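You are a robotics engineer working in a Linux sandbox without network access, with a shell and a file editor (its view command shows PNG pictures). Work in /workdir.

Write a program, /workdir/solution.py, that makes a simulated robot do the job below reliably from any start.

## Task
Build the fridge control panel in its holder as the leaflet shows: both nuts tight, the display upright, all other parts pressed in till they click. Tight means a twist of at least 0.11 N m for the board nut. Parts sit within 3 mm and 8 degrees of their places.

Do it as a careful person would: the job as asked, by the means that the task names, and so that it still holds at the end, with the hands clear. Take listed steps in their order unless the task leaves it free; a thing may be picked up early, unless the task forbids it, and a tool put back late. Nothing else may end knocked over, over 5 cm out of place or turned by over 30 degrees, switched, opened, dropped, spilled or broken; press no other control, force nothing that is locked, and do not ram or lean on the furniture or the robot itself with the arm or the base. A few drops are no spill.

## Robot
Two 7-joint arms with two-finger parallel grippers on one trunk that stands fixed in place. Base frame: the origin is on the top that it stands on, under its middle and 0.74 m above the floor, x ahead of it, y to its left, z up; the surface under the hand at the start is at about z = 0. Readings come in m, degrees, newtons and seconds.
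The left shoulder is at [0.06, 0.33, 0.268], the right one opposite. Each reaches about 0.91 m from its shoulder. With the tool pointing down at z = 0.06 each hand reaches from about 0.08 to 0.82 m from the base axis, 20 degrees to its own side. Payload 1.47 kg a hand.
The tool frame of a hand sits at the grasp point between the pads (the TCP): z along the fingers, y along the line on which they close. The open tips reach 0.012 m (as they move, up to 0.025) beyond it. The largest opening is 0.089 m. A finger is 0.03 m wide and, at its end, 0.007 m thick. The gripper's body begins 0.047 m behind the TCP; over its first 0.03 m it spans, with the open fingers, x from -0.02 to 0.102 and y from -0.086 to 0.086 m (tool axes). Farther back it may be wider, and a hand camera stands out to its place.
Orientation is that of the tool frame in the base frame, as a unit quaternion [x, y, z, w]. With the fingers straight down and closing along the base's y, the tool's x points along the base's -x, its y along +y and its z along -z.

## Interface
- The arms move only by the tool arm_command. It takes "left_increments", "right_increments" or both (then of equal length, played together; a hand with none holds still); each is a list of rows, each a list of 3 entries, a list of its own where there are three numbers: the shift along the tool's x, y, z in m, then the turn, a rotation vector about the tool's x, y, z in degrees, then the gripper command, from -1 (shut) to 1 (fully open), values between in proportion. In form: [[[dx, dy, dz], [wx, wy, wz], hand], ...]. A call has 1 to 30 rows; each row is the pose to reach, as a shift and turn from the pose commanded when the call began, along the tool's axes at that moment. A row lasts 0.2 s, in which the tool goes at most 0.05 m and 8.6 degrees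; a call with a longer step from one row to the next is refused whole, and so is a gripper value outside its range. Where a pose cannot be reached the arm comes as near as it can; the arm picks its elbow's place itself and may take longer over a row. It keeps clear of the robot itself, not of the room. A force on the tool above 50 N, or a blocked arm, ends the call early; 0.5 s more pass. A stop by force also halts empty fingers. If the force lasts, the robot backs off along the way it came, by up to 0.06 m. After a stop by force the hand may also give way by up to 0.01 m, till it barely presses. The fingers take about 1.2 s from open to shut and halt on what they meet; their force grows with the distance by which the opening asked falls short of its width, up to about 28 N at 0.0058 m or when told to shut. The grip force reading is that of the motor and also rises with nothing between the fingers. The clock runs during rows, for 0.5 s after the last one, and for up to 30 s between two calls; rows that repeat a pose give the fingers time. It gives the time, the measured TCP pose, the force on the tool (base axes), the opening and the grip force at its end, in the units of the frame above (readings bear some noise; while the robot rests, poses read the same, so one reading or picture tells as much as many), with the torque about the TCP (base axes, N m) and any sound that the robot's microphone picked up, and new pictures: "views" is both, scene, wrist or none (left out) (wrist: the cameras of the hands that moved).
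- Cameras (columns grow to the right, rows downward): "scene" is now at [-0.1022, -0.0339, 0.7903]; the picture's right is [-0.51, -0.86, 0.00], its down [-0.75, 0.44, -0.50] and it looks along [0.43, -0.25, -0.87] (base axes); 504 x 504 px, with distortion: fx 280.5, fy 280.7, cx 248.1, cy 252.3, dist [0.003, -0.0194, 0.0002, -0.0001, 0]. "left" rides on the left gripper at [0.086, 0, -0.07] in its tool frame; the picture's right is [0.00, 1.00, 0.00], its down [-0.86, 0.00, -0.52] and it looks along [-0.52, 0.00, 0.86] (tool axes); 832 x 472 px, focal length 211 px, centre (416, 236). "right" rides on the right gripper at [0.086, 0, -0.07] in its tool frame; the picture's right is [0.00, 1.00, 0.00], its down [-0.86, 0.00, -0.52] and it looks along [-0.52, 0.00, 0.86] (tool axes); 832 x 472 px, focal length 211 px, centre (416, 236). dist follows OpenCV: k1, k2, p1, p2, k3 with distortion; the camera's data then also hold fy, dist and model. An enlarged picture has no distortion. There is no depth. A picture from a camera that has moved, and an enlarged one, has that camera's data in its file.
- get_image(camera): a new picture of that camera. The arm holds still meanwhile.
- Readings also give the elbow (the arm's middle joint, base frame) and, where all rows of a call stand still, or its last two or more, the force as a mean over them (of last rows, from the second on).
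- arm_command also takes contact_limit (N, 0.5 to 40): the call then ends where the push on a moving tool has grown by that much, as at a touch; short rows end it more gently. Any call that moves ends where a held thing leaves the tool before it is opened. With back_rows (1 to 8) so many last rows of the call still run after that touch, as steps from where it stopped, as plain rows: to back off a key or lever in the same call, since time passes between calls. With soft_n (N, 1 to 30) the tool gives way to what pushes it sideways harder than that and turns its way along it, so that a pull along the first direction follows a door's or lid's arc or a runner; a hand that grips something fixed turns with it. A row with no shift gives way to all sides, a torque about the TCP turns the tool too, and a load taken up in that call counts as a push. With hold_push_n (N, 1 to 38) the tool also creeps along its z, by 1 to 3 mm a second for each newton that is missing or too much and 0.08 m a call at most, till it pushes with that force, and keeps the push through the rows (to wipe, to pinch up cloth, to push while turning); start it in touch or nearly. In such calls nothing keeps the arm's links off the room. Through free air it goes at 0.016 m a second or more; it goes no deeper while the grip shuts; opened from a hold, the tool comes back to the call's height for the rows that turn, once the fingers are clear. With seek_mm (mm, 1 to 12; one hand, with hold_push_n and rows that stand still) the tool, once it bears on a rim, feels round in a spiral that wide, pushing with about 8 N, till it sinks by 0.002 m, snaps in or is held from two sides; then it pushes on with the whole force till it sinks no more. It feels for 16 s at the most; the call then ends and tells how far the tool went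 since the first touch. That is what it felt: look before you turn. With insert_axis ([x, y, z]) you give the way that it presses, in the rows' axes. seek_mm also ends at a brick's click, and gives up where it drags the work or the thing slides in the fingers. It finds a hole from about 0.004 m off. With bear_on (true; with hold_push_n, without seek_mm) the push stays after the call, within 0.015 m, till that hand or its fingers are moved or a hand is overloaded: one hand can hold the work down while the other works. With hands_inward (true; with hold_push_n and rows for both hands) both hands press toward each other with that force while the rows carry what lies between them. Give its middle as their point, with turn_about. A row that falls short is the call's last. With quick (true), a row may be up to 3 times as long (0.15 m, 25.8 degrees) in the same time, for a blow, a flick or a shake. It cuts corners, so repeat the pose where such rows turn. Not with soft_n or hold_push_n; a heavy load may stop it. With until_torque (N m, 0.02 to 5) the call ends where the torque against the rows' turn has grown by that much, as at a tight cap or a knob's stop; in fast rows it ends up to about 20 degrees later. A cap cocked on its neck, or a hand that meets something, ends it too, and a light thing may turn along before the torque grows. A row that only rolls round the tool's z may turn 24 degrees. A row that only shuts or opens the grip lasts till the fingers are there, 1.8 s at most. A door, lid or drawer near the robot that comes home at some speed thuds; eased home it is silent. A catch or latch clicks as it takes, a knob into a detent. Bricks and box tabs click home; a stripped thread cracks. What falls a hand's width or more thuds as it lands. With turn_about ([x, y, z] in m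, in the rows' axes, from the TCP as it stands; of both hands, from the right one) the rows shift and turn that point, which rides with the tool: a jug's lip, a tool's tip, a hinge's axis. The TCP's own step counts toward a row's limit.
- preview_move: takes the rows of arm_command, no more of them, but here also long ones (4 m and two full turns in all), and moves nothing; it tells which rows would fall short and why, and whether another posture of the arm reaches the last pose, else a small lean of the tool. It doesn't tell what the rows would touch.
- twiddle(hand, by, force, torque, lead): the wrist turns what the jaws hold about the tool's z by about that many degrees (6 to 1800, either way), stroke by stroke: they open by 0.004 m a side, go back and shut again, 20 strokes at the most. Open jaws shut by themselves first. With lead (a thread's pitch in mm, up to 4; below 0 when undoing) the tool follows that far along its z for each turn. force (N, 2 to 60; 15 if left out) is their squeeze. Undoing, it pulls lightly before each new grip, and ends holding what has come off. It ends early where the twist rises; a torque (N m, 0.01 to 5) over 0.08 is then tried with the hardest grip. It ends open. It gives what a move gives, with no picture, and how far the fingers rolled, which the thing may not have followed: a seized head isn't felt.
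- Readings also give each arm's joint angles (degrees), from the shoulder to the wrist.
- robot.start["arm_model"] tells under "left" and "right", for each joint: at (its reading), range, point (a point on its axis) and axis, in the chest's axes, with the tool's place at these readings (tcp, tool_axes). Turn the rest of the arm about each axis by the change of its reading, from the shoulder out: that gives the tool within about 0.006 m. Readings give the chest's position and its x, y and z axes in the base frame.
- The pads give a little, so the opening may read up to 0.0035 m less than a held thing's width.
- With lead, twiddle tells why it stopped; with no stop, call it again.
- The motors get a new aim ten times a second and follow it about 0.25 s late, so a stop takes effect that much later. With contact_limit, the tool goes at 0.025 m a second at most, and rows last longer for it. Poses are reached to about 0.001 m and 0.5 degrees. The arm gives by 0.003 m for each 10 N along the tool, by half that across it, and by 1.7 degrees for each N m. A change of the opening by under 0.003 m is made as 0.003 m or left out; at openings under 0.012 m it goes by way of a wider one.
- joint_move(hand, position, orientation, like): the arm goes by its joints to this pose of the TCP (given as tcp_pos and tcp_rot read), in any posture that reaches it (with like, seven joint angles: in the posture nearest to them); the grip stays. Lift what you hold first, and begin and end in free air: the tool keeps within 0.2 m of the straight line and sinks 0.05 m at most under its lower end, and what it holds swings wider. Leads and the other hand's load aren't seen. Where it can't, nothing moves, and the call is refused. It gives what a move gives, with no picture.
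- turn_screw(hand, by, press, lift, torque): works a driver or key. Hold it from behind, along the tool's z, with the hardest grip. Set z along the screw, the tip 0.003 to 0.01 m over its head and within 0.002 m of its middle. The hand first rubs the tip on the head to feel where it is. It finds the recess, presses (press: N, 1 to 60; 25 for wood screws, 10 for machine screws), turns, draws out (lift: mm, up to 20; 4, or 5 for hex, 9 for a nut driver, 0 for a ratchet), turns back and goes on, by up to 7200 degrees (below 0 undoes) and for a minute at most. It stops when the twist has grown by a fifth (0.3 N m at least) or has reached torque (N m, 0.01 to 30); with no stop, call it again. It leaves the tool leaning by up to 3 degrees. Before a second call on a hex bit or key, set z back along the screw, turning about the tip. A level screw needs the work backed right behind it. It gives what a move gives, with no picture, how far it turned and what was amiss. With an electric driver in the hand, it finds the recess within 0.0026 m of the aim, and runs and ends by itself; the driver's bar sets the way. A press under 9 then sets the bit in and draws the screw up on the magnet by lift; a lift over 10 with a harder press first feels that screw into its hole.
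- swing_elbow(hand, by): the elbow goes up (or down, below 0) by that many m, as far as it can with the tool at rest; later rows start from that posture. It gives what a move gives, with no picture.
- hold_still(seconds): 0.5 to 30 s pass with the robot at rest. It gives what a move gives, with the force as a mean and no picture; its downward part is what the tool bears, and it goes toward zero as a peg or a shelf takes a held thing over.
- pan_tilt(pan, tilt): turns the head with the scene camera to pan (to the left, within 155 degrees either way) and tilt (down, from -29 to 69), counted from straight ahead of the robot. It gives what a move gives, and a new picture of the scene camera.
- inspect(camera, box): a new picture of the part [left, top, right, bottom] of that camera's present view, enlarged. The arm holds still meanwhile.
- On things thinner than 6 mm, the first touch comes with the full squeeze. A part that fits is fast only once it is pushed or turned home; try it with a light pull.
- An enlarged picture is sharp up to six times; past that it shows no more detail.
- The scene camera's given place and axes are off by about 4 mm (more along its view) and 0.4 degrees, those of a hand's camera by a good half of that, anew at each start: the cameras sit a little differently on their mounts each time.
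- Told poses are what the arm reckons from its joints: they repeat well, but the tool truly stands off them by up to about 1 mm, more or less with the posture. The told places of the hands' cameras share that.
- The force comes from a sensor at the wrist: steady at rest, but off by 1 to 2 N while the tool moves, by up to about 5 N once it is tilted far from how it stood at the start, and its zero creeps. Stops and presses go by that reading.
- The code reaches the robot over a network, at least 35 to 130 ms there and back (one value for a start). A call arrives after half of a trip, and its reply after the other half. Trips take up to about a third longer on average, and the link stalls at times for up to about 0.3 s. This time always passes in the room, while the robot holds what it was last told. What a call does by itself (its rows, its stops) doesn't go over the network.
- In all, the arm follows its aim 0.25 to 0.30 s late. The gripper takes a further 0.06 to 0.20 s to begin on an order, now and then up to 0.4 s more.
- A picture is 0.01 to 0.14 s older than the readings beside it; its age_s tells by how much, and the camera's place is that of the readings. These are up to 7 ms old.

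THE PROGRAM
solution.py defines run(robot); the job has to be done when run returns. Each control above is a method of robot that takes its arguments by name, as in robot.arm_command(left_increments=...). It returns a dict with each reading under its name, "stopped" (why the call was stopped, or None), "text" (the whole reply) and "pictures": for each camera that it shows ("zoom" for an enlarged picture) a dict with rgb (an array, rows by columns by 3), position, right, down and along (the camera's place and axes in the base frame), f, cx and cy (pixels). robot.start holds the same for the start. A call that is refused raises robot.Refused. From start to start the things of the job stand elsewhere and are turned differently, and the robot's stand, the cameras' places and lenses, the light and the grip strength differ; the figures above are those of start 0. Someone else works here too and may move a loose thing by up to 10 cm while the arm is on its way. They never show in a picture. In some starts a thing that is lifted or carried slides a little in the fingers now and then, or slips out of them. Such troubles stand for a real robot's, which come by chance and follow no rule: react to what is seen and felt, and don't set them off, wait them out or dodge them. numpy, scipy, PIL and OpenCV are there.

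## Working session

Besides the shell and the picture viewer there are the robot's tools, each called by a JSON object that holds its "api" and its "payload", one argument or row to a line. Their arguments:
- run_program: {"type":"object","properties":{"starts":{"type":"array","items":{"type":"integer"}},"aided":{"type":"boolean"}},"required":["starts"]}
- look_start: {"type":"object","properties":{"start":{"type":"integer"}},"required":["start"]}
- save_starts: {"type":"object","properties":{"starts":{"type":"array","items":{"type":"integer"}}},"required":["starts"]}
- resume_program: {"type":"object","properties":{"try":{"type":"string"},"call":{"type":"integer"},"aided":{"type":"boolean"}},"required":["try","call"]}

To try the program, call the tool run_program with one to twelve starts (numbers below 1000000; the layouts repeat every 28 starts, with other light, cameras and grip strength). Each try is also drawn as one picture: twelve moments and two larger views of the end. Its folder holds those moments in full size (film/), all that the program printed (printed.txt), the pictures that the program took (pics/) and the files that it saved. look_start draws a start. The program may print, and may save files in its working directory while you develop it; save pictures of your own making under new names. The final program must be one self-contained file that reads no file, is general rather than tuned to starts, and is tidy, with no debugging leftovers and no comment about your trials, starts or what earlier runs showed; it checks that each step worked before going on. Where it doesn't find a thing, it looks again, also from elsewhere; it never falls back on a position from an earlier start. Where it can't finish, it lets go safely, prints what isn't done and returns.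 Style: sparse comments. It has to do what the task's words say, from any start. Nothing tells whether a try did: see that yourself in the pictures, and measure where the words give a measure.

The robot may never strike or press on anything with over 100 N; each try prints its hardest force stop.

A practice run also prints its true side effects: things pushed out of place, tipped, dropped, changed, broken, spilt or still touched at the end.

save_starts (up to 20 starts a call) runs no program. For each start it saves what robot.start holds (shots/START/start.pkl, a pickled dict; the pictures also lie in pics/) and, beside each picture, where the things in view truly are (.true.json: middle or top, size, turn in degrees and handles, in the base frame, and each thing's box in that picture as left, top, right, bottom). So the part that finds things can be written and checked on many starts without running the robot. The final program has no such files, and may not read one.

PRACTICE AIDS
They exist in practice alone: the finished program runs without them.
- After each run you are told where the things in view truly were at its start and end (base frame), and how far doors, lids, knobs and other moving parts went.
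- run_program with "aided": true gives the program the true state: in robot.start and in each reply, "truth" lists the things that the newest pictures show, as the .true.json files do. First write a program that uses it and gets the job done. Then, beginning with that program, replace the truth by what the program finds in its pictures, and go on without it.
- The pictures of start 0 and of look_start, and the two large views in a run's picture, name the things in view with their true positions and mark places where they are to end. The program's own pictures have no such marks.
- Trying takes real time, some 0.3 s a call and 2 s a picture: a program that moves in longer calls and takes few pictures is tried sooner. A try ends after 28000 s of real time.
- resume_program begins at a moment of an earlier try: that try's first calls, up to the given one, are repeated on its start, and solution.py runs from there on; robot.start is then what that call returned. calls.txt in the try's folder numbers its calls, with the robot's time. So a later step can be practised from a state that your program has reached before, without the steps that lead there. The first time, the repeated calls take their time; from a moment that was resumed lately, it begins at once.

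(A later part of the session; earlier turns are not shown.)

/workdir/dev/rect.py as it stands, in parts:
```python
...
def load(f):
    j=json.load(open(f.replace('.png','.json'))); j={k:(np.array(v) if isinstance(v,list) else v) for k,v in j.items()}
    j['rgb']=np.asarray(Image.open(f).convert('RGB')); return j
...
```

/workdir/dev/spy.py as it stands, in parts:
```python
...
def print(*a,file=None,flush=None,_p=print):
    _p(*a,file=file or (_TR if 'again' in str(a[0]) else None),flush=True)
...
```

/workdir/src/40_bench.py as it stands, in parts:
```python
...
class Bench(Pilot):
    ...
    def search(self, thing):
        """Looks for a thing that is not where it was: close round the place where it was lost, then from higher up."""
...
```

```bash
cd /workdir && cat > dev/cw2.py <<'E'
# cap window in tool axes: pin offset, hold, tries relative to the mean of the first two
import sys,glob,re,pickle,numpy as np
from scipy.spatial.transform import Rotation as Ro
np.set_printoptions(precision=1,suppress=True,linewidth=200)
kind=sys.argv[-1]; R=[]
for pre in sys.argv[1:-1]:
  for d in sorted(glob.glob(f'runs/{pre}*')):
    L=pickle.load(open(d+'/log.pkl','rb')); cur=None
    for l in open(d+'/trace.txt'):
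        m=re.search(r'take == (.*?) (right|left)',l)
        if m: cur=dict(n=m[1],t=[],p=None) if kind in m[1] else None
        if cur is None: continue
        m=re.search(r'fit aim .* s([\d.]+) .* d\[(.*?)\]',l)
        if m: cur['p']=np.array(m[2].split()[:2],float)
        m=re.search(r'hold\[(.*?)\]',l)
        if m: cur['h']=np.array(m[1].split(),float)/1e3
        m=re.search(r'^ *(\d+) t\d+ sink (-?[\d.]+) of (10|11) ',l)
        if m and 'h' in cur:
            k=int(m[1])
            while L[k][1].get('contact_limit')==3 or 'right_tcp_pos' not in L[k][2]: k-=1
            r=L[k][2]; M=Ro.from_quat(r['right_tcp_rot']).as_matrix(); f=np.array(r['right_tcp_pos'])+M@cur['h']; cur['M']=M
            cur['t'].append((f*1e3,float(m[2])))
        if ('push' in l or 'RAISE' in l) and cur['t']:
            M=cur['M']; o=np.mean([a for a,_ in cur['t'][:2]],0); p=np.array([cur['p'][1],-cur['p'][0],0])@M
            s=(cur['t'][-1][0]-o)@M
            R.append((d[5:].replace('_start','/'),cur['n'][:2],np.degrees(np.arctan2(M[1,0],M[0,0])),p[0],p[1],cur['h'][0]*1e3,len(cur['t']),'push' in l,s[0],s[1]))
            cur=None
pickle.dump(R,open('/tmp/cw.pkl','wb'))
last=None
for r in R:
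    if r[0]!=last: print(); print(r[0],end=' ')
    last=r[0]; print(f"| {r[2]:.0f}° p{r[3]:.1f},{r[4]:.1f} h{r[5]:.1f} n{r[6]}"+((f" s{r[8]:.1f},{r[9]:.1f}" if r[6]>1 else '') if r[7] else ' X'),end=' ')
E
python dev/cw2.py 032 033 cap
```

```text
032/113 | -90° p-0.1,-1.2 h-0.3 n1 | -90° p0.6,-1.1 h0.1 n2 s-0.1,-0.0 | -90° p-0.4,-1.1 h0.3 n1 
032/114 | -90° p0.9,0.2 h0.1 n1 | -90° p0.6,0.3 h-0.5 n1 | 90° p-0.4,-0.3 h-0.5 n3 s-1.2,0.2 
032/116 | -90° p0.1,-0.1 h-1.2 n6 X | -90° p0.9,-0.1 h0.1 n2 s0.0,-0.1 | -90° p0.5,-0.2 h-0.4 n1 | -90° p0.3,-0.2 h0.2 n1 
032/118 | 90° p-0.4,0.6 h0.2 n1 | 90° p-0.2,0.8 h0.2 n1 | -90° p0.9,-1.0 h-0.4 n1 
032/124 | 90° p0.6,0.0 h0.1 n1 | 90° p0.7,0.0 h0.0 n2 s0.1,0.1 | 90° p0.6,0.0 h0.4 n1 
032/128 | 90° p-0.2,0.8 h-0.6 n3 s-1.5,-0.3 | 90° p0.3,0.8 h-0.9 n3 s-1.6,0.6 | 90° p-0.2,1.0 h0.6 n6 s-0.8,-1.0 
032/129 | 90° p0.8,-0.3 h-0.5 n3 s-0.5,-0.5 | 90° p1.1,-0.4 h-0.7 n3 s-1.1,0.1 | 90° p0.6,-0.5 h0.1 n1 
032/130 | 90° p0.2,0.7 h-0.5 n2 s-0.3,-0.1 | 90° p0.5,0.7 h-0.9 n1 | 90° p-0.2,0.7 h0.6 n1 
032/132 | -90° p1.1,-0.7 h-0.3 n4 s-0.8,0.1 | -89° p0.6,-0.9 h0.3 n4 s-0.5,-0.4 | -89° p0.3,-1.1 h-0.4 n1 
032/133 | 90° p-0.2,0.9 h-0.3 n1 | 90° p-0.0,0.9 h-0.1 n3 s-0.9,0.8 | 90° p-0.4,0.9 h0.3 n3 s-1.4,0.5 
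032/139 | -90° p0.3,0.6 h0.4 n1 | -90° p0.6,0.4 h-0.5 n4 s-0.7,-0.1 | -90° p0.3,0.5 h-0.8 n1 
032/163 | -90° p0.4,-0.9 h0.1 n4 s-1.3,0.7 | 90° p0.5,1.2 h0.4 n1 | 90° p0.6,1.1 h-0.1 n6 X | 90° p0.4,1.1 h-0.2 n2 s0.0,-0.2 
033/204 | -90° p0.3,-0.1 h0.9 n1 | -90° p0.4,-0.1 h0.0 n1 | -90° p0.4,0.0 h0.1 n1 
033/205 | 90° p0.5,-0.2 h1.0 n1 | 90° p0.3,-0.4 h1.2 n1 | 90° p0.8,-0.5 h1.7 n1 
033/209 | -90° p0.5,-1.0 h0.2 n4 s-1.3,-0.3 | 91° p-0.6,0.8 h0.5 n1 | 90° p-0.3,0.8 h-0.3 n1 
033/215 | 90° p-0.7,-0.4 h0.4 n1 | 90° p-0.3,-0.2 h-0.1 n1 | 90° p0.6,-0.3 h-0.3 n3 s-0.4,-1.3 
033/217 | 90° p-0.0,0.1 h0.4 n2 s0.1,0.3 | 90° p-0.5,0.0 h-0.5 n1 | 90° p-0.5,0.1 h0.2 n1 
033/220 | 90° p0.2,0.4 h-0.2 n1 | -90° p1.0,-0.4 h-0.2 n1 | -90° p0.2,-0.6 h0.4 n1 
033/221 | 90° p0.1,0.7 h0.2 n1 | 90° p0.7,0.7 h-0.7 n3 s-1.0,-0.3 | 90° p-0.0,0.8 h-0.9 n1 
033/222 | -90° p0.3,-0.9 h-0.0 n6 s0.4,0.8 | 90° p0.2,0.9 h-1.0 n6 X | 90° p0.6,0.7 h-0.7 n6 X | 90° p0.4,0.8 h-0.4 n6 X | 90° p0.4,0.9 h-0.8 n5 X 
033/224 | -90° p1.3,-0.1 h0.5 n4 s-0.8,-0.3 | 90° p-0.8,0.2 h0.1 n1 | 91° p-0.5,0.2 h0.1 n1 
033/225 | -90° p0.4,-0.8 h-1.1 n4 s0.3,0.4 | -90° p0.3,-0.9 h-1.0 n4 s-0.6,0.3 | -90° p0.4,-0.9 h0.5 n4 s-1.0,-0.2 
```

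```bash
cd /workdir && cat > dev/cw3.py <<'E'
# ML fit of the insertion window in tool axes: cw3.py runs... kind
import sys,glob,re,pickle,numpy as np
from scipy.spatial.transform import Rotation as Ro
from scipy.optimize import minimize
np.set_printoptions(precision=2,suppress=True,linewidth=200)
SH=((0,0),(0,0),(1,0),(-1,0),(0,1),(0,-1))
def load(pres,kind):
  R=[]
  for pre in pres:
   for d in sorted(glob.glob(f'runs/{pre}*')):
    L=pickle.load(open(d+'/log.pkl','rb')); cur=None
    def tool(k):
        while 'right_tcp_pos' not in L[k][2]: k-=1
        r=L[k][2]; return np.array(r['right_tcp_pos']),Ro.from_quat(r['right_tcp_rot']).as_matrix()
    for l in open(d+'/trace.txt'):
        m=re.search(r'take == (.*?) (right|left)',l)
        if m: cur=dict(n=m[1],t=[],p=np.zeros(2),run=d[5:]) if kind in m[1] else None
        if cur is None: continue
        m=re.search(r'fit aim .* s([\d.]+) .* d\[(.*?)\]',l)
        if m: cur['p']=np.array(m[2].split()[:2],float)
        m=re.search(r'measure_hold.*hold\[(.*?)\]',l)
        if m: cur['h']=np.array(m[1].split(),float)/1e3
        m=re.search(r'^ *(\d+) t\d+ sink (-?[\d.]+) of (10|11|15) ',l)
        if m and 'h' in cur:
            k=int(m[1])
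            while L[k][1].get('contact_limit')==3 or 'right_tcp_pos' not in L[k][2]: k-=1
            k2=int(m[1])
            p,M=tool(k); f=p+M@cur['h']; pe,Me=tool(k2); fe=pe+Me@cur['h']
            q,N=tool(k-1); row=L[k][1]['right_increments'][-1]; G=N@Ro.from_rotvec(np.radians(row[1])).as_matrix()
            sh=SH[len(cur['t'])]; g=q+N@row[0]+G@cur['h']-np.array([sh[1],-sh[0],0])*1e-3
            cur['M']=G; cur['t'].append((((f-g)@G)[:2]*1e3,((fe-g)@G)[:2]*1e3,float(m[2])))
        if ('push' in l or 'RAISE' in l or 'stroke' in l) and cur['t']:
            cur['ok']='RAISE' not in l; cur['pt']=(np.array([cur['p'][1],-cur['p'][0],0])@cur['M'])[:2]; R.append(cur); cur=None
  return R
if __name__=='__main__':
    R=load(sys.argv[1:-1],sys.argv[-1]); print(len(R),'grips',sum(len(r['t']) for r in R),'tries',sum(len(r['t'])==1 for r in R),'first')
    print('hover miss rms',np.sqrt(np.mean([r['t'][0][0]**2 for r in R],0)),'mean',np.mean([r['t'][0][0] for r in R],0),'end-hover of failed',np.mean([t[1]-t[0] for r in R for t in r['t'][:-1]],0),np.std([t[1]-t[0] for r in R for t in r['t'][:-1]],0))
    Z=np.random.default_rng(0).normal(size=(1500,2))
    def nll(x,which):
        bx,by,ap,ah,cp,sx,sy,r0,soft,rp=x; t=0
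        for r in R:
            c=np.array([bx+ap*r['pt'][0]+ah*r['h'][0]*1e3,by+cp*r['pt'][1]])+Z*[sx,sy]; like=np.ones(len(Z))
            for i,tr in enumerate(r['t']):
                pr=0.005+0.99/(1+np.exp(np.clip((np.linalg.norm(tr[which]-c,axis=1)-r0-rp*abs(r['pt'][1]))/(abs(soft)+.03),-30,30)))
                like*=pr if (r['ok'] and i==len(r['t'])-1) else 1-pr
            t-=np.log(like.mean())
        return t+0.5*(ap**2+ah**2+cp**2+rp**2)
    for which in (0,):
        o=minimize(nll,[-.5,0,0,0,0,.4,.3,.8,.15,0],args=(which,),method='BFGS')
        print('bx,by,ap,ah,cp,sx,sy,r,soft,rp',o.x,'nll %.1f'%o.fun); print('  se',np.sqrt(np.diag(o.hess_inv)))
E
python dev/cw3.py 032 033 cap; for k in display buzzer relay nut; do echo $k; python dev/cw3.py 032 033 $k; done
```

```text
70 grips 160 tries 38 first
hover miss rms [0.33 0.33] mean [-0.04 -0.  ] end-hover of failed [-0.05  0.1 ] [0.38 0.43]
bx,by,ap,ah,cp,sx,sy,r,soft,rp [-0.84  0.1  -0.48  0.67 -0.23  0.45  0.56  1.65 -0.15 -0.61] nll 73.1
  se [0.21 0.15 0.21 0.17 0.23 0.11 0.19 0.31 0.07 0.23]
display
25 grips 49 tries 17 first
hover miss rms [0.35 0.32] mean [-0.    0.08] end-hover of failed [-0.    0.17] [0.33 0.37]
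bx,by,ap,ah,cp,sx,sy,r,soft,rp [ 1.03  0.47 -0.    0.66 -0.    0.91 -0.65  1.77 -0.18 -0.  ] nll 24.4
  se [0.47 0.54 1.   0.35 1.   0.4  0.68 0.7  0.2  1.  ]
buzzer
29 grips 46 tries 22 first
hover miss rms [0.35 0.4 ] mean [-0.09 -0.02] end-hover of failed [ 0.03 -0.06] [0.31 0.52]
bx,by,ap,ah,cp,sx,sy,r,soft,rp [ 1.54 -0.01 -0.    0.6  -0.    0.56  1.12  2.51 -0.   -0.  ] nll 22.0
  se [0.87 0.37 1.   0.32 1.   0.22 0.35 0.87 0.   1.  ]
relay
23 grips 32 tries 17 first
hover miss rms [0.31 0.31] mean [-0.02  0.01] end-hover of failed [-0.23 -0.02] [0.32 0.35]
bx,by,ap,ah,cp,sx,sy,r,soft,rp [ 0.75 -0.96  0.    0.87  0.    0.6   0.    1.66  0.1   0.  ] nll 15.1
  se [0.45 0.95 1.   0.43 1.   0.24 0.42 0.92 0.08 1.  ]
nut
46 grips 53 tries 41 first
hover miss rms [0.33 0.42] mean [-0.04 -0.01] end-hover of failed [ 0.02 -0.55] [0.3  0.28]
bx,by,ap,ah,cp,sx,sy,r,soft,rp [-1.63 -1.46 -0.48  0.4   0.08  0.45  0.01  3.5   0.4   0.07] nll 17.6
  se [6.5  3.24 0.53 0.44 0.59 0.67 3.72 6.79 0.21 0.59]
```

```bash
cd /workdir && cat > dev/cw4.py <<'E'
# errors against the truth in tool axes: hold, base, pin
import sys,glob,re,pickle,numpy as np
from scipy.spatial.transform import Rotation as Ro
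np.set_printoptions(precision=2,suppress=True,linewidth=200)
for kind in ('cap','display','buzzer','relay','nut'):
  R=[]
  for pre in sys.argv[1:]:
   for d in sorted(glob.glob(f'runs/{pre}*')):
    L=pickle.load(open(d+'/log.pkl','rb')); cur=None
    def tool(k):
        while 'right_tcp_pos' not in L[k][2]: k-=1
        r=L[k][2]; return np.array(r['right_tcp_pos']),Ro.from_quat(r['right_tcp_rot']).as_matrix()
    S=None
    for l in open(d+'/trace.txt'):
        e=re.search(r'TRUE err\[(.*?)\]',l)
        if e: e=np.array(e[1].split(),float)@tool(int(l.split()[0]))[1]
        if 'best sight' in l: S=e
        m=re.search(r'take == (.*?) (right|left)',l)
        if m:
            cur=dict(H=[],B=[],S=S,h=None) if kind in m[1] else None
            if cur: R.append(cur)
        if cur is None or e is None: continue
        if 'measure_hold' in l: cur['H'].append(e); cur['h']=np.array(re.search(r'hold\[(.*?)\]',l)[1].split(),float)
        if 'measure_base' in l: cur['B'].append(e)
  R=[r for r in R if len(r['H'])>1 and len(r['B'])>1 and r['S'] is not None]
  H,B,S,h=(np.array([np.mean(r[k][1:] if k=='B' else r[k],0) if k in 'HB' else r[k] for r in R]) for k in ('H','B','S','h'))
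  D=H-B
  print(kind,len(R),'sight',S.mean(0),S.std(0),'hold',H.mean(0),H.std(0),'base',B.mean(0),B.std(0))
  print('    hold-base',D.mean(0),D.std(0),' h mean/std',h[:,0].mean().round(2),h[:,0].std().round(2),' slope',np.polyfit(h[:,0],D[:,0],1),'resid',np.std(D[:,0]-np.polyval(np.polyfit(h[:,0],D[:,0],1),h[:,0])).round(2))
E
python dev/cw4.py 032 033
```

```text
cap 70 sight [ 0.16 -0.08  0.  ] [0.72 0.67 0.  ] hold [ 0.12 -0.14  0.05] [0.57 0.44 0.38] base [ 0.48 -0.21 -0.  ] [0.54 0.43 0.  ]
    hold-base [-0.36  0.07  0.05] [0.46 0.6  0.38]  h mean/std -0.08 0.56  slope [ 0.17 -0.34] resid 0.45
display 25 sight [ 0.16  0.08 -0.  ] [0.7  0.61 0.  ] hold [ 0.23 -0.12 -0.08] [0.72 0.42 0.42] base [-0.31 -0.1  -0.  ] [0.65 0.61 0.  ]
    hold-base [ 0.54 -0.03 -0.08] [0.46 0.37 0.42]  h mean/std -0.13 0.75  slope [0.33 0.58] resid 0.39
buzzer 29 sight [-3.25 -0.64  2.64] [18.37  1.73 11.91] hold [ 0.05 -0.27  0.25] [0.58 0.68 0.7 ] base [-0.24 -0.21  0.  ] [0.53 0.65 0.  ]
    hold-base [ 0.29 -0.07  0.25] [0.35 0.41 0.7 ]  h mean/std -0.08 0.55  slope [0.05 0.29] resid 0.35
relay 23 sight [0.06 0.09 0.  ] [0.81 0.82 0.  ] hold [-0.13 -0.03  0.07] [0.7  0.65 0.4 ] base [-0.25  0.12  0.  ] [0.64 0.64 0.  ]
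    hold-base [ 0.12 -0.16  0.07] [0.42 0.51 0.4 ]  h mean/std -0.19 0.51  slope [0.29 0.17] resid 0.4
nut 46 sight [ 0.24 -0.15  0.5 ] [0.81 0.64 0.  ] hold [ 0.2  -0.09  0.17] [0.71 0.54 0.47] base [-0.05  0.01 -0.  ] [0.83 0.61 0.  ]
    hold-base [ 0.25 -0.1   0.17] [0.57 0.57 0.46]  h mean/std -0.14 0.67  slope [0.07 0.26] resid 0.57
```

```bash
cd /workdir; ls; wc -l src/*; cat dev/build.sh; ls runs | tail -30
```

```text
__pycache__
dev
keep
pics
runs
shots
solution.py
src
start0
    94 src/00_head.py
   323 src/10_fit.py
   111 src/12_shapes.py
   127 src/14_kinds.py
   170 src/15_find.py
    94 src/20_kinematics.py
   197 src/25_space.py
   148 src/30_arm.py
   105 src/35_pilot.py
   206 src/40_bench.py
   286 src/50_handling.py
   323 src/60_job.py
  2184 total
#!/bin/bash
# build.sh [extra dev files...] : solution.py = src + extras
cd /workdir; cat src/*.py "$@" > solution.py; python -m py_compile solution.py
031_start135
031_start87
031_start91
031_start98
032_start113
032_start114
032_start116
032_start118
032_start124
032_start128
032_start129
032_start130
032_start132
032_start133
032_start139
032_start163
033_start203
033_start204
033_start205
033_start209
033_start210
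033_start215
033_start217
033_start220
033_start221
033_start222
033_start224
033_start225
034_start28
034_start30
```

```bash
cd /workdir; cat src/60_job.py
```

```text
# ---------------------------------------------------------------- the job

NUT_WIDTH, NUT_OPENING = 0.02, 0.0255
PITCH = 0.8 * MM
SWEEP = 36  # degrees; a wider stroke would take the fingers into the parts on the board
TWIST = 0.18  # N m


@dataclass
class Seat:
    """Where a part belongs on its base, in mm: the place along it and the height of the part's foot when home.

    proud: how much higher it stands when merely put in. rim: how much higher it stands if it has missed.
    pin: the shape of a pin that it goes onto, and the height of that shape.
    """
    base: Thing
    along: float
    height: float
    proud: float
    rim: float
    pin: tuple = None

    @property
    def pose(self):
        return self.base.pose @ Pose((self.along * MM, 0, self.height * MM))


class Builder(Handler):
    def __init__(self, robot):
        super().__init__(robot)
        self.seats = {self.board: Seat(self.holder, 0, 26, 0, 9),
                      self.nuts[0]: Seat(self.board, STUDS[1], 2.5, 5.5, 10, (STUD, 2)),
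                      self.nuts[1]: Seat(self.board, STUDS[0], 2.5, 5.5, 10, (STUD, 2)),
                      self.fuse: Seat(self.board, -98, 9, 4, 8),
                      self.buzzer: Seat(self.board, -32, 3, 2, 5),
                      self.relay: Seat(self.board, -62, 3, 2, 5),
                      self.display: Seat(self.board, 12, 3, 2, 5),
                      self.cover: Seat(self.holder, 0, 18, 1, 5.3),
                      **{cap: Seat(self.cover, along, 28, 1, 6, (STEM, 33)) for cap, along in zip(self.caps, KEYS)}}

    def heard(self, sound):
        return sum(sound in each for each in self.link.sounds)

    def measure_plate(self, way):
        """A long part hides its seat, so the empty hand looks at that first, from where it will be with the part."""
        arm, plate = self.active, self.holder.pose
        arm.set_grip(FULL_OPENING)
        self.travel(arm, self.space(arm, air=0.005), [way.last])
        arm.settle(arm.tool.shifted(plate.R[:, 0] * 0.035 * np.sign(plate.R[:, 0] @ arm.tool.R[:, 0]) + EZ * 0.015))
        shape = NUT_PAIR if self.board.fitted else PLATE
        view = self.close_view(arm, plate(HOLDER.corners()), self.panel)
        pose, fit = fit_pose([view], shape, plate, LEVEL, (0.003, 0.003, 0.001, 0.01),
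                             [(4 * MM, 0.7 * MM)] * 2 + [(0, 1), (0.015, 0.005)])
        if fit.score > 0.5:
            self.holder.pose = Pose.flat(*pose.p[:2], 0, pose.yaw)
        elif not (self.cover if self.board.fitted else self.board).strayed:
            raise Trouble('the back plate is not in sight')

    def measure_hold(self, view):
        """Finds the held thing in a view and returns its pose; a small one can only have slid down since it was gripped."""
        kind, pose = self.held.kind, view.tool @ self.hold
        if kind.long:
            swivel = 0.08 * self.held.grip.levels
            search = [(8 * MM, MM), (0, 1), (4 * MM, 2 * MM), (0, 1), (0.06, 0.008), (swivel, 0.008)]
            pose, fit = fit_pose([view], kind.shape, pose, FREE, (0.004, 0.001, 0.002, 0.01, 0.03, 0.01 + swivel), search,
                                 Pose.flat(*pose.p, pose.yaw), reach=np.array([2, 1.2, 0.7, 0.5]) * MM)
        else:
            pose, fit = fit_between_pads(view, kind, pose, 0.3 * MM, 4 * MM)
        if fit.score < 0.35:
            raise Trouble(f'the {kind.name} has slid in the fingers')
        hold = view.tool.inv() @ pose
        if kind.long and fit.score > self.hold_score - 0.1 or np.linalg.norm(hold.p - self.hold.p) > 1.5 * MM:
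            self.hold, self.hold_score = hold, fit.score
        return view.tool @ self.hold

    def measure_base(self, view, base):
        pose, fit = fit_pose([view], base.kind.shape, base.pose, FLAT, (0.003, 0.003, 0.005), [(3 * MM, 0.6 * MM)] * 2 + [(0, 1)])
        if fit.score < 0.35:
            raise Trouble(f'the {base.kind.name} is not in its place')
        base.pose = pose

    def aim(self, seat, pin):
        """Looks at the held part and its seat; returns the tool pose that brings it home, and the pin's offset."""
        thing, base = self.held, seat.base
        self.check_hold()
        points = np.vstack([seat.pose(thing.kind.corners(0.025)), thing.pose(thing.kind.corners(0.005))])
        view = self.close_view(self.active, points, [thing, base, self.holder])
        view = view.behind([(thing.kind.shape, self.measure_hold(view))])
        if not thing.kind.long:
            self.measure_base(view, base)
        if seat.pin and pin is None:
            expected = base.pose @ Pose((seat.along * MM, 0, seat.pin[1] * MM))
            pose, fit = fit_pose([view], seat.pin[0], expected, (0, 1), (0.001, 0.001), [(1.6 * MM, 0.4 * MM)] * 2,
                                 reach=(0.7 * MM, 0.5 * MM))
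            pin = (pose.p - expected.p) * (fit.score > 0.5)
        pin = np.zeros(3) if pin is None else pin
        return seat.pose.shifted(pin) @ self.hold.inv(), pin

    def lower(self, seat):
        """Puts the held part into its seat, where it is left in the grip."""
        arm, thing = self.active, self.held
        hover = (max(seat.rim, 13 * thing.kind.long) + 4) * MM
        goal, pin = self.aim(seat, None)
        for shift in ((0, 0), (0, 0), (1, 0), (-1, 0), (0, 1), (0, -1)):
            arm.settle(goal.shifted(EZ * hover))
            goal, pin = self.aim(seat, pin)
            arm.settle(goal.shifted(EZ * hover + seat.pose.R @ (*shift, 0) * MM))
            above = arm.sink(hover + MM, 0.001, 3) - MM
            self.check_hold()
            if above < (seat.proud + seat.rim) / 2 * MM:
                return
            arm.shift(EZ * (hover - above), 0.004)
        raise Misfit(f'the {thing.kind.name} does not go into its place')

    def push(self, forces):
        """Pushes harder and harder, and steers against the arm's sideways sag; tells whether something clicked home."""
        arm, before = self.active, self.heard('snap')
        start, unloaded = arm.tool.p, arm.force
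        aside = slant = np.zeros(3)
        for force in forces:
            arm.play([arm.tool.shifted(slant * force - aside)] * 6, hold_push_n=force)
            aside, drift = slant * force, (arm.tool.p - start) * [1, 1, 0]
            if self.heard('snap') > before or np.linalg.norm(drift) > 5 * MM:
                break
            sideways = (arm.force - unloaded) * [1, 1, 0]
            slant = np.clip((aside - drift + sideways * GIVE / 2) / force, -GIVE / 2, GIVE / 2)
        arm.shift(EZ * (force * GIVE - 0.5 * MM) - aside)
        return self.heard('snap') > before

    def go_over(self, thing, seat):
        """Takes the shut fingers to above a part in its seat; returns the tool pose at which they touch it when it is home."""
        arm = self.active
        self.rise()
        arm.set_grip(0)
        top = seat.pose((-0.03 * thing.kind.long, 0, thing.kind.height + tip_depth(0)))
        headings = seat.pose.yaw + np.array([0, np.pi]) + np.pi / 2 * (thing is self.fuse)
        tools = [Pose(top, tool_down(heading)) for heading in headings]
        space = self.space(arm, self.panel + [thing])
        postures, cost, index = space.approaches(tools, self.ceiling() - top[2] + 0.032, arm.joints)
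        order = np.argsort(cost + space.distance(postures, arm.joints))
        return tools[index[order[self.travel(arm, self.space(arm), postures[order])]]]

    def touch(self, thing, seat):
        """Puts the shut fingers on a part in its seat; returns by how much it stands above its home."""
        arm, hover = self.active, (seat.rim + 3) * MM
        arm.settle(self.go_over(thing, seat).shifted(EZ * hover))
        above = arm.sink(hover + 4 * MM, 0.001, 2) - 4 * MM
        if above < -2.5 * MM:
            thing.pose = seat.pose
            self.lose(thing, 'is not in its place')
        return above

    def centre_fuse(self, seat):
        """Nudges the fuse, which lies on its clips, till it is between their end stops."""
        arm, fuse, length = self.active, self.fuse, FUSE.size[0] * MM
        upright = self.go_over(fuse, seat).R
        for _ in range(3):
            view = self.close_view(arm, seat.pose(FUSE.corners(0.03)), [fuse, self.board, self.holder])
            self.measure_base(view, self.board)
            lying = seat.pose.shifted(EZ * seat.proud * MM)
            fuse.pose, fit = refine([view], FUSE, lying, 3 * MM)
            along, across, _ = lying.inv()(fuse.pose.p)
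            if fit.score < 0.5 or abs(across) > 3 * MM:
                self.lose(fuse, 'is not on its clips')
            if abs(along) < 0.5 * MM:
                return
            side = np.sign(along)
            arm.set_grip(length + 0.014)
            arm.settle(Pose(lying((-side * MM, 0, 12.5 * MM + tip_depth(length))), upright))
            if arm.sink(0.01, 0.002, 3) < 2 * MM:
                arm.set_grip(length - 0.5 * MM - 2 * side * lying.inv()(arm.tool(EZ * tip_depth(length)))[0])
                arm.set_grip(length + 0.014)
            self.rise()

    def stroke(self, end, pace, torque):
        """Takes a new grip of a nut and turns it up to a tool pose; tells whether the twist rose by torque before that."""
        arm, down = self.active, EZ * MM
        back, forth = (np.r_[np.arange(step, SWEEP, step), SWEEP, SWEEP] for step in (18, pace))
        arm.command([(0 * EZ, 0 * EZ, NUT_OPENING), *((-down, -EZ * angle, NUT_OPENING) for angle in back), (-down, -EZ * SWEEP, 0)])
        if arm.opening < NUT_WIDTH - 4.5 * MM:
            raise Trouble('the nut has come off its stud')
        stopped = arm.command([(down, EZ * angle, 0) for angle in forth], until_torque=torque)['stopped']
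        if stopped:
            arm.set_grip(NUT_OPENING)
            arm.settle(end)
        return bool(stopped)

    def tighten(self, end, free):
        """Turns a nut, briskly for the first free degrees, till it has borne the twist twice; tells whether it has."""
        stops = 0
        for turned in range(0, free + 1200, SWEEP):
            pace, torque = (2, TWIST) if stops else (18 if turned < free else 6, 0.1)
            stops = stops + 1 if self.stroke(end, pace, torque) else 0
            if stops == 3:
                break
        self.active.set_grip(NUT_OPENING)
        return stops == 3

    def screw(self, nut, seat):
        """Runs a nut that sits on its stud down and tightens it."""
        arm = self.active
        arm.move(arm.tool @ Pose(R=turn(EZ * np.radians(SWEEP / 2))))
        end = arm.tool.shifted(EZ * (seat.pose.p[2] + 4.5 * MM + tip_depth(NUT_WIDTH) - arm.tool.p[2]))
        self.release(NUT_OPENING)
        above = seat.proud * MM
        for _ in range(3):
            arm.settle(end)
            tight = self.tighten(end, int(max(above - 1.4 * MM, 0) / PITCH * 360))
            above = self.touch(nut, seat)
            if tight and above < 1.8 * MM:
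                return
            if not tight and above > (seat.proud - 1) * MM:
                nut.pose = seat.pose.shifted(EZ * above)
                raise Misfit('the nut does not take the thread')
            self.rise()
            arm.set_grip(NUT_OPENING)
            arm.settle(end.shifted(EZ * 0.02))
        raise GiveUp('a nut does not get tight')

    def press(self, thing, seat):
        """Presses a part home with the finger tips."""
        for _ in range(3 if thing is self.fuse else 1):
            if thing is self.fuse:
                self.centre_fuse(seat)
            above = self.touch(thing, seat)
            if above > (seat.proud + seat.rim + 2) / 2 * MM:
                thing.pose = seat.pose.shifted(EZ * min(above, seat.rim * MM))
                raise Trouble(f'the {thing.kind.name} sits askew')
            if self.push((12, 20, 28, 37)):
                return
        thing.pose = seat.pose.shifted(EZ * seat.proud * MM)
        raise Misfit(f'the {thing.kind.name} does not click')

    def confirm(self, thing, seat):
        """Checks in a picture that a part is in its seat."""
        self.rise()
        kind = thing.kind
        view = self.close_view(self.active, seat.pose(kind.corners(0.02)), [thing, seat.base, self.holder])
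        pose, fit = refine([view], kind, seat.pose, 3 * MM)
        if fit.score < 0.35 or np.linalg.norm(pose.p - seat.pose.p) > 4.5 * MM or pose.tilt > 0.03:
            thing.pose = pose
            raise Trouble(f'the {kind.name} does not sit in its place')
        thing.pose = Pose.flat(*pose.p[:2], seat.pose.p[2], pose.yaw)

    def fell_home(self, thing):
        """Whether a long part that was lost above its seat has dropped into it."""
        seat, kind, last = self.seats[thing], thing.kind, self.last_seen.get(thing)
        if not kind.long or last is None or np.linalg.norm((last.p - seat.pose.p)[:2]) > 0.03:
            return False
        view = self.close_view(self.active, seat.pose(kind.corners(0.02)), [thing, self.holder])
        pose, fit = refine([view], kind, seat.pose, 3 * MM)
        return fit.score > 0.55 and np.linalg.norm(pose.p - seat.pose.p) < 3.5 * MM and pose.tilt < 0.02

    def insert(self, thing):
        """Brings a part into its seat and lets go of it; tells whether it is fast."""
        seat, kind = self.seats[thing], thing.kind
        self.fetch(thing, [seat.pose], self.measure_plate if kind.long else lambda way: None)
        self.lower(seat)
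        if kind is NUT:
            self.screw(thing, seat)
            return True
        clicked = kind not in (BOARD, FUSE) and self.push((9, 16))
        self.release(thing.width + min(thing.grip.spare, 8) * MM)
        return clicked

    def fit(self, thing, upside_down):
        seat, lost, fast = self.seats[thing], not thing.pose, False
        try:
            if not (lost and self.fell_home(thing)):
                if lost:
                    self.search(thing)
                if thing.strayed and not thing.kind.long:
                    self.stand_up(thing, upside_down, lost)
                fast = self.insert(thing)
        except Stuck:
            fast = self.touch(thing, seat) < MM
        thing.pose = seat.pose
        if not fast and thing is not self.board:
            self.press(thing, seat)
        self.confirm(thing, seat)
        thing.fitted = True

    def install(self, thing):
        """Fits a part, and starts again from wherever it is if that goes wrong."""
        upside_down, self.ghosts = False, []
        for _ in range(14):
            try:
                self.recover()
                return self.fit(thing, upside_down)
            except Trouble as trouble:
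                print(f'Trying again: {trouble}.')
                upside_down = isinstance(trouble, Misfit)
        raise GiveUp(f'the {thing.kind.name} could not be fitted')

    def build(self):
        self.prepare()
        for thing in self.seats:
            self.install(thing)

    def withdraw(self):
        """Lets go safely and takes the hand clear."""
        arm = self.active
        try:
            self.recover()
            self.park(arm)
        except Trouble:
            if self.holding():
                arm.sink(max(self.held.pose.p[2], 0) + 0.005, 0.003, 2)
                self.release()
                arm.shift(EZ * 0.05)


def run(robot):
    builder = Builder(robot)
    try:
        builder.build()
        print('The panel is built.')
    except (GiveUp, Trouble) as reason:
        left = ', '.join(thing.kind.name for thing in builder.seats if not thing.fitted)
        print(f'Stopped, because {reason}. Not fitted: {left}.')
    builder.withdraw()
```

```bash
cd /workdir; cat src/50_handling.py
```

```text
# ---------------------------------------------------------------- taking things and putting them down

STANCES = [  # lean in degrees and sideways shift in mm; the plainest first
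    [(0, 0)], [(25, 0)], [(-20, 0)], [(0, 11), (0, -11)], [(45, 0), (-35, 0)], [(53, 0), (61, 0)]]
TIPPING = (0, 58, 0)  # heading, lean and shift


def grasp(thing, grip, stance):
    """The tool's pose in the frame of a thing; if it leans, the edge of each pad slopes across the thing."""
    width, along, tip = np.array([grip.width, grip.along, grip.tip]) * MM
    heading, lean = np.radians([stance[0] + grip.heading, stance[1]])
    R, side = tool_down(heading) @ turn(EY * lean), -np.sign(lean)
    slope = np.tan(abs(lean))
    low = max(min(tip, 3 * MM), tip - min(8 * MM, 0.02 * slope), MM - thing.pose.p[2])
    behind = side * max((tip - low) / slope, 3.3 * MM) if lean else (stance[2] - 0.9 * bool(stance[2])) * MM
    corner = (along + behind * np.cos(heading), behind * np.sin(heading), low)
    return Pose(corner - R @ ((0.9 + 15.8 * side) * abs(side) * MM, 0, tip_depth(width)), R)


def alike(a, b):
    """Whether two tool poses put the fingers in the same places."""
    return np.linalg.norm(a.p - b.p) < 0.012 and abs(a.R[:, 1] @ b.R[:, 1]) > 0.95 and a.R[:, 2] @ b.R[:, 2] > 0.98


@dataclass
class Way:
    """A way to take a thing: the postures above it and above its target, and the grasp after a turn that keeps its look."""
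    first: np.ndarray
    last: np.ndarray
    label: Pose
    grasp: Pose


class Handler(Bench):
    def __init__(self, robot):
        super().__init__(robot)
        self.held = self.hold = self.origin = None
        self.hold_score = 0.0
        self.failed = []  # tool poses at which a grasp has failed

    @property
    def panel(self):
        return [thing for thing in self.things if thing.fitted]

    def ceiling(self, skip=None):
        """A height that clears all things on the bench."""
        blocks = [block for thing in self.known([skip or self.held]) for block in thing.blocks()]
        return max((block.pose.p[2] + np.abs(block.pose.R[2]) @ block.half for block in blocks), default=0) + 0.012

    def rest_of(self, thing):
        """A list with the fuse's rest, if the thing lies in that or has just been taken from it."""
        source, rest = self.origin if thing is self.held else thing.pose, self.fuse_rest
        return [rest] if thing is self.fuse and rest.pose and np.linalg.norm(source.p - rest.pose(FUSE_IN_REST.p)) < 0.007 else []

    def grip_space(self, thing, foot):
        """The free space of the hand round a thing whose foot is at the given height."""
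        return self.space(self.active, [thing] + self.rest_of(thing) + (self.panel if foot > 0.015 else []), thing.opening)

    def over(self, thing, tools, foot, near):
        """Postures above tool poses at which the thing's foot is at the given height, their cost and the poses' indices."""
        roll = 0.5 if thing.kind is NUT and foot > 0.02 else 0.0
        return self.grip_space(thing, foot).approaches(tools, max(self.ceiling(thing) - foot, 0.025), near, roll)

    def cramped(self, thing, tools):
        """How little room the open fingers have at tool poses."""
        fingers = hand_balls(thing.opening)[BODY:]
        balls = np.array([np.c_[tool(fingers[:, :3]), fingers[:, 3]] for tool in tools])
        gaps = block_gaps(balls, [block for other in self.known([thing] + self.rest_of(thing)) for block in other.blocks()])
        gaps = np.minimum(gaps, np.maximum(self.clutter.gap(balls) - balls[..., 3], balls[..., 2] - 0.016))
        return np.clip(1 - gaps.min(1) / 0.008, 0, 1.5) ** 2

    def has_failed(self, tool):
        return any(alike(tool, failed) for failed in self.failed)

    def ways(self, thing, stances, targets):
        """Ways in which the active arm can take a thing and bring it to a target, else to a stage; the best first."""
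        arm, kind = self.active, thing.kind
        grasps = [grasp(thing, thing.grip, stance) for stance in stances]
        labels = [Pose(R=turn(EZ * yaw)) for yaw in np.linspace(0, 2 * np.pi, kind.turns or 24, endpoint=False)]
        picks = [thing.pinched @ label @ each for each in grasps for label in labels]
        first, cost, i = self.over(thing, picks, thing.pose.p[2], arm.joints)
        if len(first) and targets is None:
            targets = self.handy_stages(thing)
        if not len(first) or not targets:
            return []
        last, end_cost, j = self.over(thing, [target @ each for each in grasps for target in targets], targets[0].p[2],
                                      first[cost.argmin()])
        space = self.space(arm)
        cost = cost + self.cramped(thing, picks)[i] + 0.2 * space.distance(first, arm.joints)
        cost[np.array([self.has_failed(pick) for pick in picks])[i]] = np.inf
        cost = cost[:, None] + end_cost + 0.8 * space.distance(first[:, None], last)
        cost[(i // len(labels))[:, None] != j // len(targets)] = np.inf
        return [Way(first[a], last[cost[a].argmin()], labels[i[a] % len(labels)], grasps[i[a] // len(labels)])
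                for a in np.argsort(cost.min(1, initial=np.inf)) if np.isfinite(cost[a]).any()]

    def stages(self, thing):
        """Poses in which a thing may be put down for a new grip."""
        yaws = 12 if thing.kind.tipping else 6
        return [Pose.flat(*spot[:2], 2 * MM * (thing is self.fuse), yaw)
                for spot in self.free_spots(thing, 12) for yaw in np.arange(yaws) * 2 * np.pi / yaws]

    def handy_stages(self, thing):
        """The stages from which the right hand can go on with ease; a long thing goes back to where it was."""
        if thing.kind.long or thing is self.held and self.rest_of(thing):
            return [self.origin]
        stages, staged = self.stages(thing), replace(thing, pose=Pose())
        _, staged.grip, stances, _ = next(option for option in self.options(staged) if option[3])
        tools = [stage @ grasp(staged, staged.grip, stance) for stage in stages for stance in stances]
        space = self.space(self.right, [thing], staged.opening)
        space.other = FEET[:1]
        _, cost, index = space.approaches(tools, self.ceiling(thing), self.right.joints)
        order = [i for i in index[np.argsort(cost)][np.sort(cost) < cost.min(initial=9) + 0.7] if not self.has_failed(tools[i])]
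        return [stages[i] for i in sorted({i // len(stances) for i in order})[:24]]

    def lose(self, thing, why='is not where it was seen'):
        if thing.strayed and not thing.kind.long:
            self.ghosts.append((thing.kind.screen(2), thing.pose))
        self.last_seen[thing], thing.pose = thing.pose, None
        raise Trouble(f'the {thing.kind.name} {why}')

    def sight(self, thing):
        """Measures a loose thing from above."""
        kind, before = thing.kind, thing.pose
        view = self.close_view(self.active, before(kind.corners(0.02)), [thing, self.fuse_rest])
        guesses = [before] + ([] if kind.long else lies(kind, before)[1:])
        _, pose, fit = best_fit([view], [(kind, guess) for guess in guesses], 5 * MM)
        if fit.score < 0.52:
            self.lose(thing)
        turned = wrap(pose.yaw - before.yaw, 2 * np.pi / max(kind.turns, 1))
        thing.pose = Pose(pose.p, turn(EZ * (before.yaw + turned - pose.yaw)) @ pose.R)
        if np.linalg.norm(pose.p - before.p) > 0.012 or abs(turned) > 0.3:
            raise Trouble(f'the {kind.name} has moved')

    def holding(self):
        return self.held is not None and -4.5 * MM < self.active.opening - self.held.width < 3 * MM

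    def check_hold(self):
        self.held.pose = self.active.tool @ self.hold
        if not self.holding():
            raise Trouble(f'the {self.held.kind.name} is not in the fingers')

    def take(self, thing, way):
        """Picks up the thing that the hand is above."""
        arm, kind = self.active, thing.kind
        self.sight(thing)
        goal = thing.pinched @ way.label @ way.grasp
        if self.grip_space(thing, thing.pose.p[2]).hand_clearance(goal.p[None], goal.R[None]) < -MM:
            raise Trouble(f'the {kind.name} needs another grip')
        self.failed.append(goal)
        back, on_panel = retreat(goal.p, goal.R), thing.pose.p[2] > 0.015
        arm.settle(goal.shifted(back * 0.018))
        unloaded = arm.force[2]
        arm.sink(0.018, 0.003, 5)
        if back[:2].any():
            arm.move(goal, MM, contact_limit=5)
        miss = arm.tool.p - goal.p
        if miss[2] > (2.5 if on_panel else 1.5) * MM or np.linalg.norm(miss) > 6 * MM:
            raise Trouble(f'the fingers do not get round the {kind.name}')
        arm.set_grip(0)
        self.held, self.hold_score, self.origin = thing, 0.0, thing.pinched @ way.label
        self.hold = goal.shifted(miss - goal.R[:, 1] * (miss @ goal.R[:, 1])).inv() @ self.origin
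        if not self.holding():
            self.release()
            self.lose(thing)
        self.failed.pop()
        if not (kind.long or kind.tipping or thing.grip.heading):
            view = arm.look(self.origin(kind.corners(0.015)))
            pose, fit = fit_between_pads(view, kind, view.tool @ self.hold, 2.5 * MM, 0.1 * MM)
            if fit.score > 0.5:
                self.hold = view.tool.inv() @ pose
        lift = max(self.ceiling() - thing.pose.p[2], 0.025)
        for height in [4 * MM] * int(on_panel) + [lift]:
            arm.move(goal.shifted(back * height), 0.01)
            if on_panel and unloaded - arm.force[2] > 1.2 + kind.long:
                arm.sink(height, 0.002, 5)
                self.release()
                raise Stuck(f'the {kind.name} holds on to the panel')
        self.check_hold()

    def bring(self, targets, near):
        """Carries the held thing to above one of the targets, and returns that one."""
        arm, thing = self.active, self.held
        if not targets:
            raise Trouble(f'there is no room for the {thing.kind.name}')
        postures, cost, index = self.over(thing, [target @ self.hold.inv() for target in targets], targets[0].p[2], near)
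        half = np.array(thing.kind.size[:2]) * MM / 2 + 3 * MM
        load = Block.between((*-half, 0), (*half, max(thing.kind.height, 0.02)), self.hold).balls(0.01)
        space = self.space(arm, [thing], load=load, air=0.004)
        order = np.argsort(cost + space.distance(postures, near))
        return targets[index[order[self.travel(arm, space, postures[order], self.check_hold)]]]

    def release(self, opening=None):
        self.active.set_grip(opening or self.held.opening)
        self.held = None

    def rise(self):
        arm = self.active
        lowest = self.held.pose.p[2] if self.held else arm.tool.p[2] - 0.032
        if lowest < self.ceiling() - 2 * MM:
            arm.shift(retreat(arm.tool.p, arm.tool.R) * (self.ceiling() - lowest), 0.01)

    def set_down(self, target):
        arm, thing = self.active, self.held
        with contextlib.suppress(Trouble):
            arm.settle((target @ self.hold.inv()).shifted(EZ * 0.01))
        arm.sink(0.026, 0.0015, 3)
        self.check_hold()
        self.release()
        self.rise()

    def put_down(self, near):
        thing = self.held
        target = self.bring(self.handy_stages(thing), near)
        self.set_down(target)
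        thing.pose = target.shifted(-EZ * target.p[2] * (target is not self.origin))

    def options(self, thing):
        """Arms, grips and stances for a thing, the handiest first, and whether each serves without a new grip."""
        kind = thing.kind
        options = [(self.right, kind.tipping, [TIPPING], True)] if kind.tipping and thing.pose.p[2] < 0.015 else []
        for (arm, spare), stances, grip in itertools.product(((self.right, 13), (self.right, 6), (self.left, 13)), STANCES, kind.grips):
            plain = arm is self.right and stances is STANCES[0] and not kind.tipping
            direct = kind.long or not grip.heading and (stances[0][0] != 0 if kind is FUSE else plain)
            options.append((arm, replace(grip, spare=spare), [(heading, *stance) for heading in (0, 180) for stance in stances], direct))
        return sorted(options, key=lambda option: (option[1].levels, kind is FUSE and not option[3]))

    def approach(self, thing, targets, before):
        """Takes a hand to above a thing; returns the way to take it, and whether that suits the targets."""
        for arm, thing.grip, stances, direct in self.options(thing):
            self.use(arm)
            ways = self.ways(thing, stances, targets if direct else None)
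            if ways:
                with contextlib.suppress(NoWay):
                    before(ways[0])
                    arm.set_grip(thing.opening)
                    return ways[self.travel(arm, self.space(arm, air=0.005), [way.first for way in ways])], direct
        self.failed.clear()
        self.lose(thing, 'is out of reach')

    def fetch(self, thing, targets, before=lambda way: None):
        """Takes a thing in a grip that suits its targets, if need be by way of a free spot, and brings it above one."""
        for _ in range(2):
            way, direct = self.approach(thing, targets, before)
            self.take(thing, way)
            if direct:
                return self.bring(targets, way.last)
            self.put_down(way.last)
        raise Trouble(f'the {thing.kind.name} is hard to get at')

    def tip_over(self, thing):
        """Gives a fallen thing a quarter turn: from upside down onto its side, or from there upright."""
        forms, turned = FORMS[thing.kind.name], quarter_turns(thing.kind, 1)
        target = self.fetch(thing, [(stage @ turned).shifted(EZ * 0.012) for stage in self.stages(thing)])
        self.set_down(target)
        stand = target @ turned.inv()
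        thing.kind = forms[forms.index(thing.kind) - 1]
        thing.pose = Pose.flat(*stand.p[:2], 0, stand.yaw + np.pi / 2 * (thing.kind is forms[0]))

    def stand_up(self, thing, upside_down, examined):
        """Sets a thing upright; upside_down tells that it may be so, though it does not look it."""
        if upside_down and thing.kind.name in FORMS:
            thing.kind = FORMS[thing.kind.name][2]
        for _ in range(5):
            if not examined and not self.examine(thing, thing.pose):
                self.lose(thing)
            if not thing.kind.tipping:
                return
            self.tip_over(thing)
            examined = False
        raise Trouble(f'the {thing.kind.name} does not stay upright')

    def recover(self):
        """Leaves the hand empty and above the things."""
        arm, thing = self.active, self.held
        if thing:
            thing.pose = arm.tool @ self.hold
        if self.holding():
            self.rise()
            self.put_down(arm.joints)
            return
        if thing:
            self.last_seen[thing], thing.pose = thing.pose, None
            self.release()
        self.rise()
```

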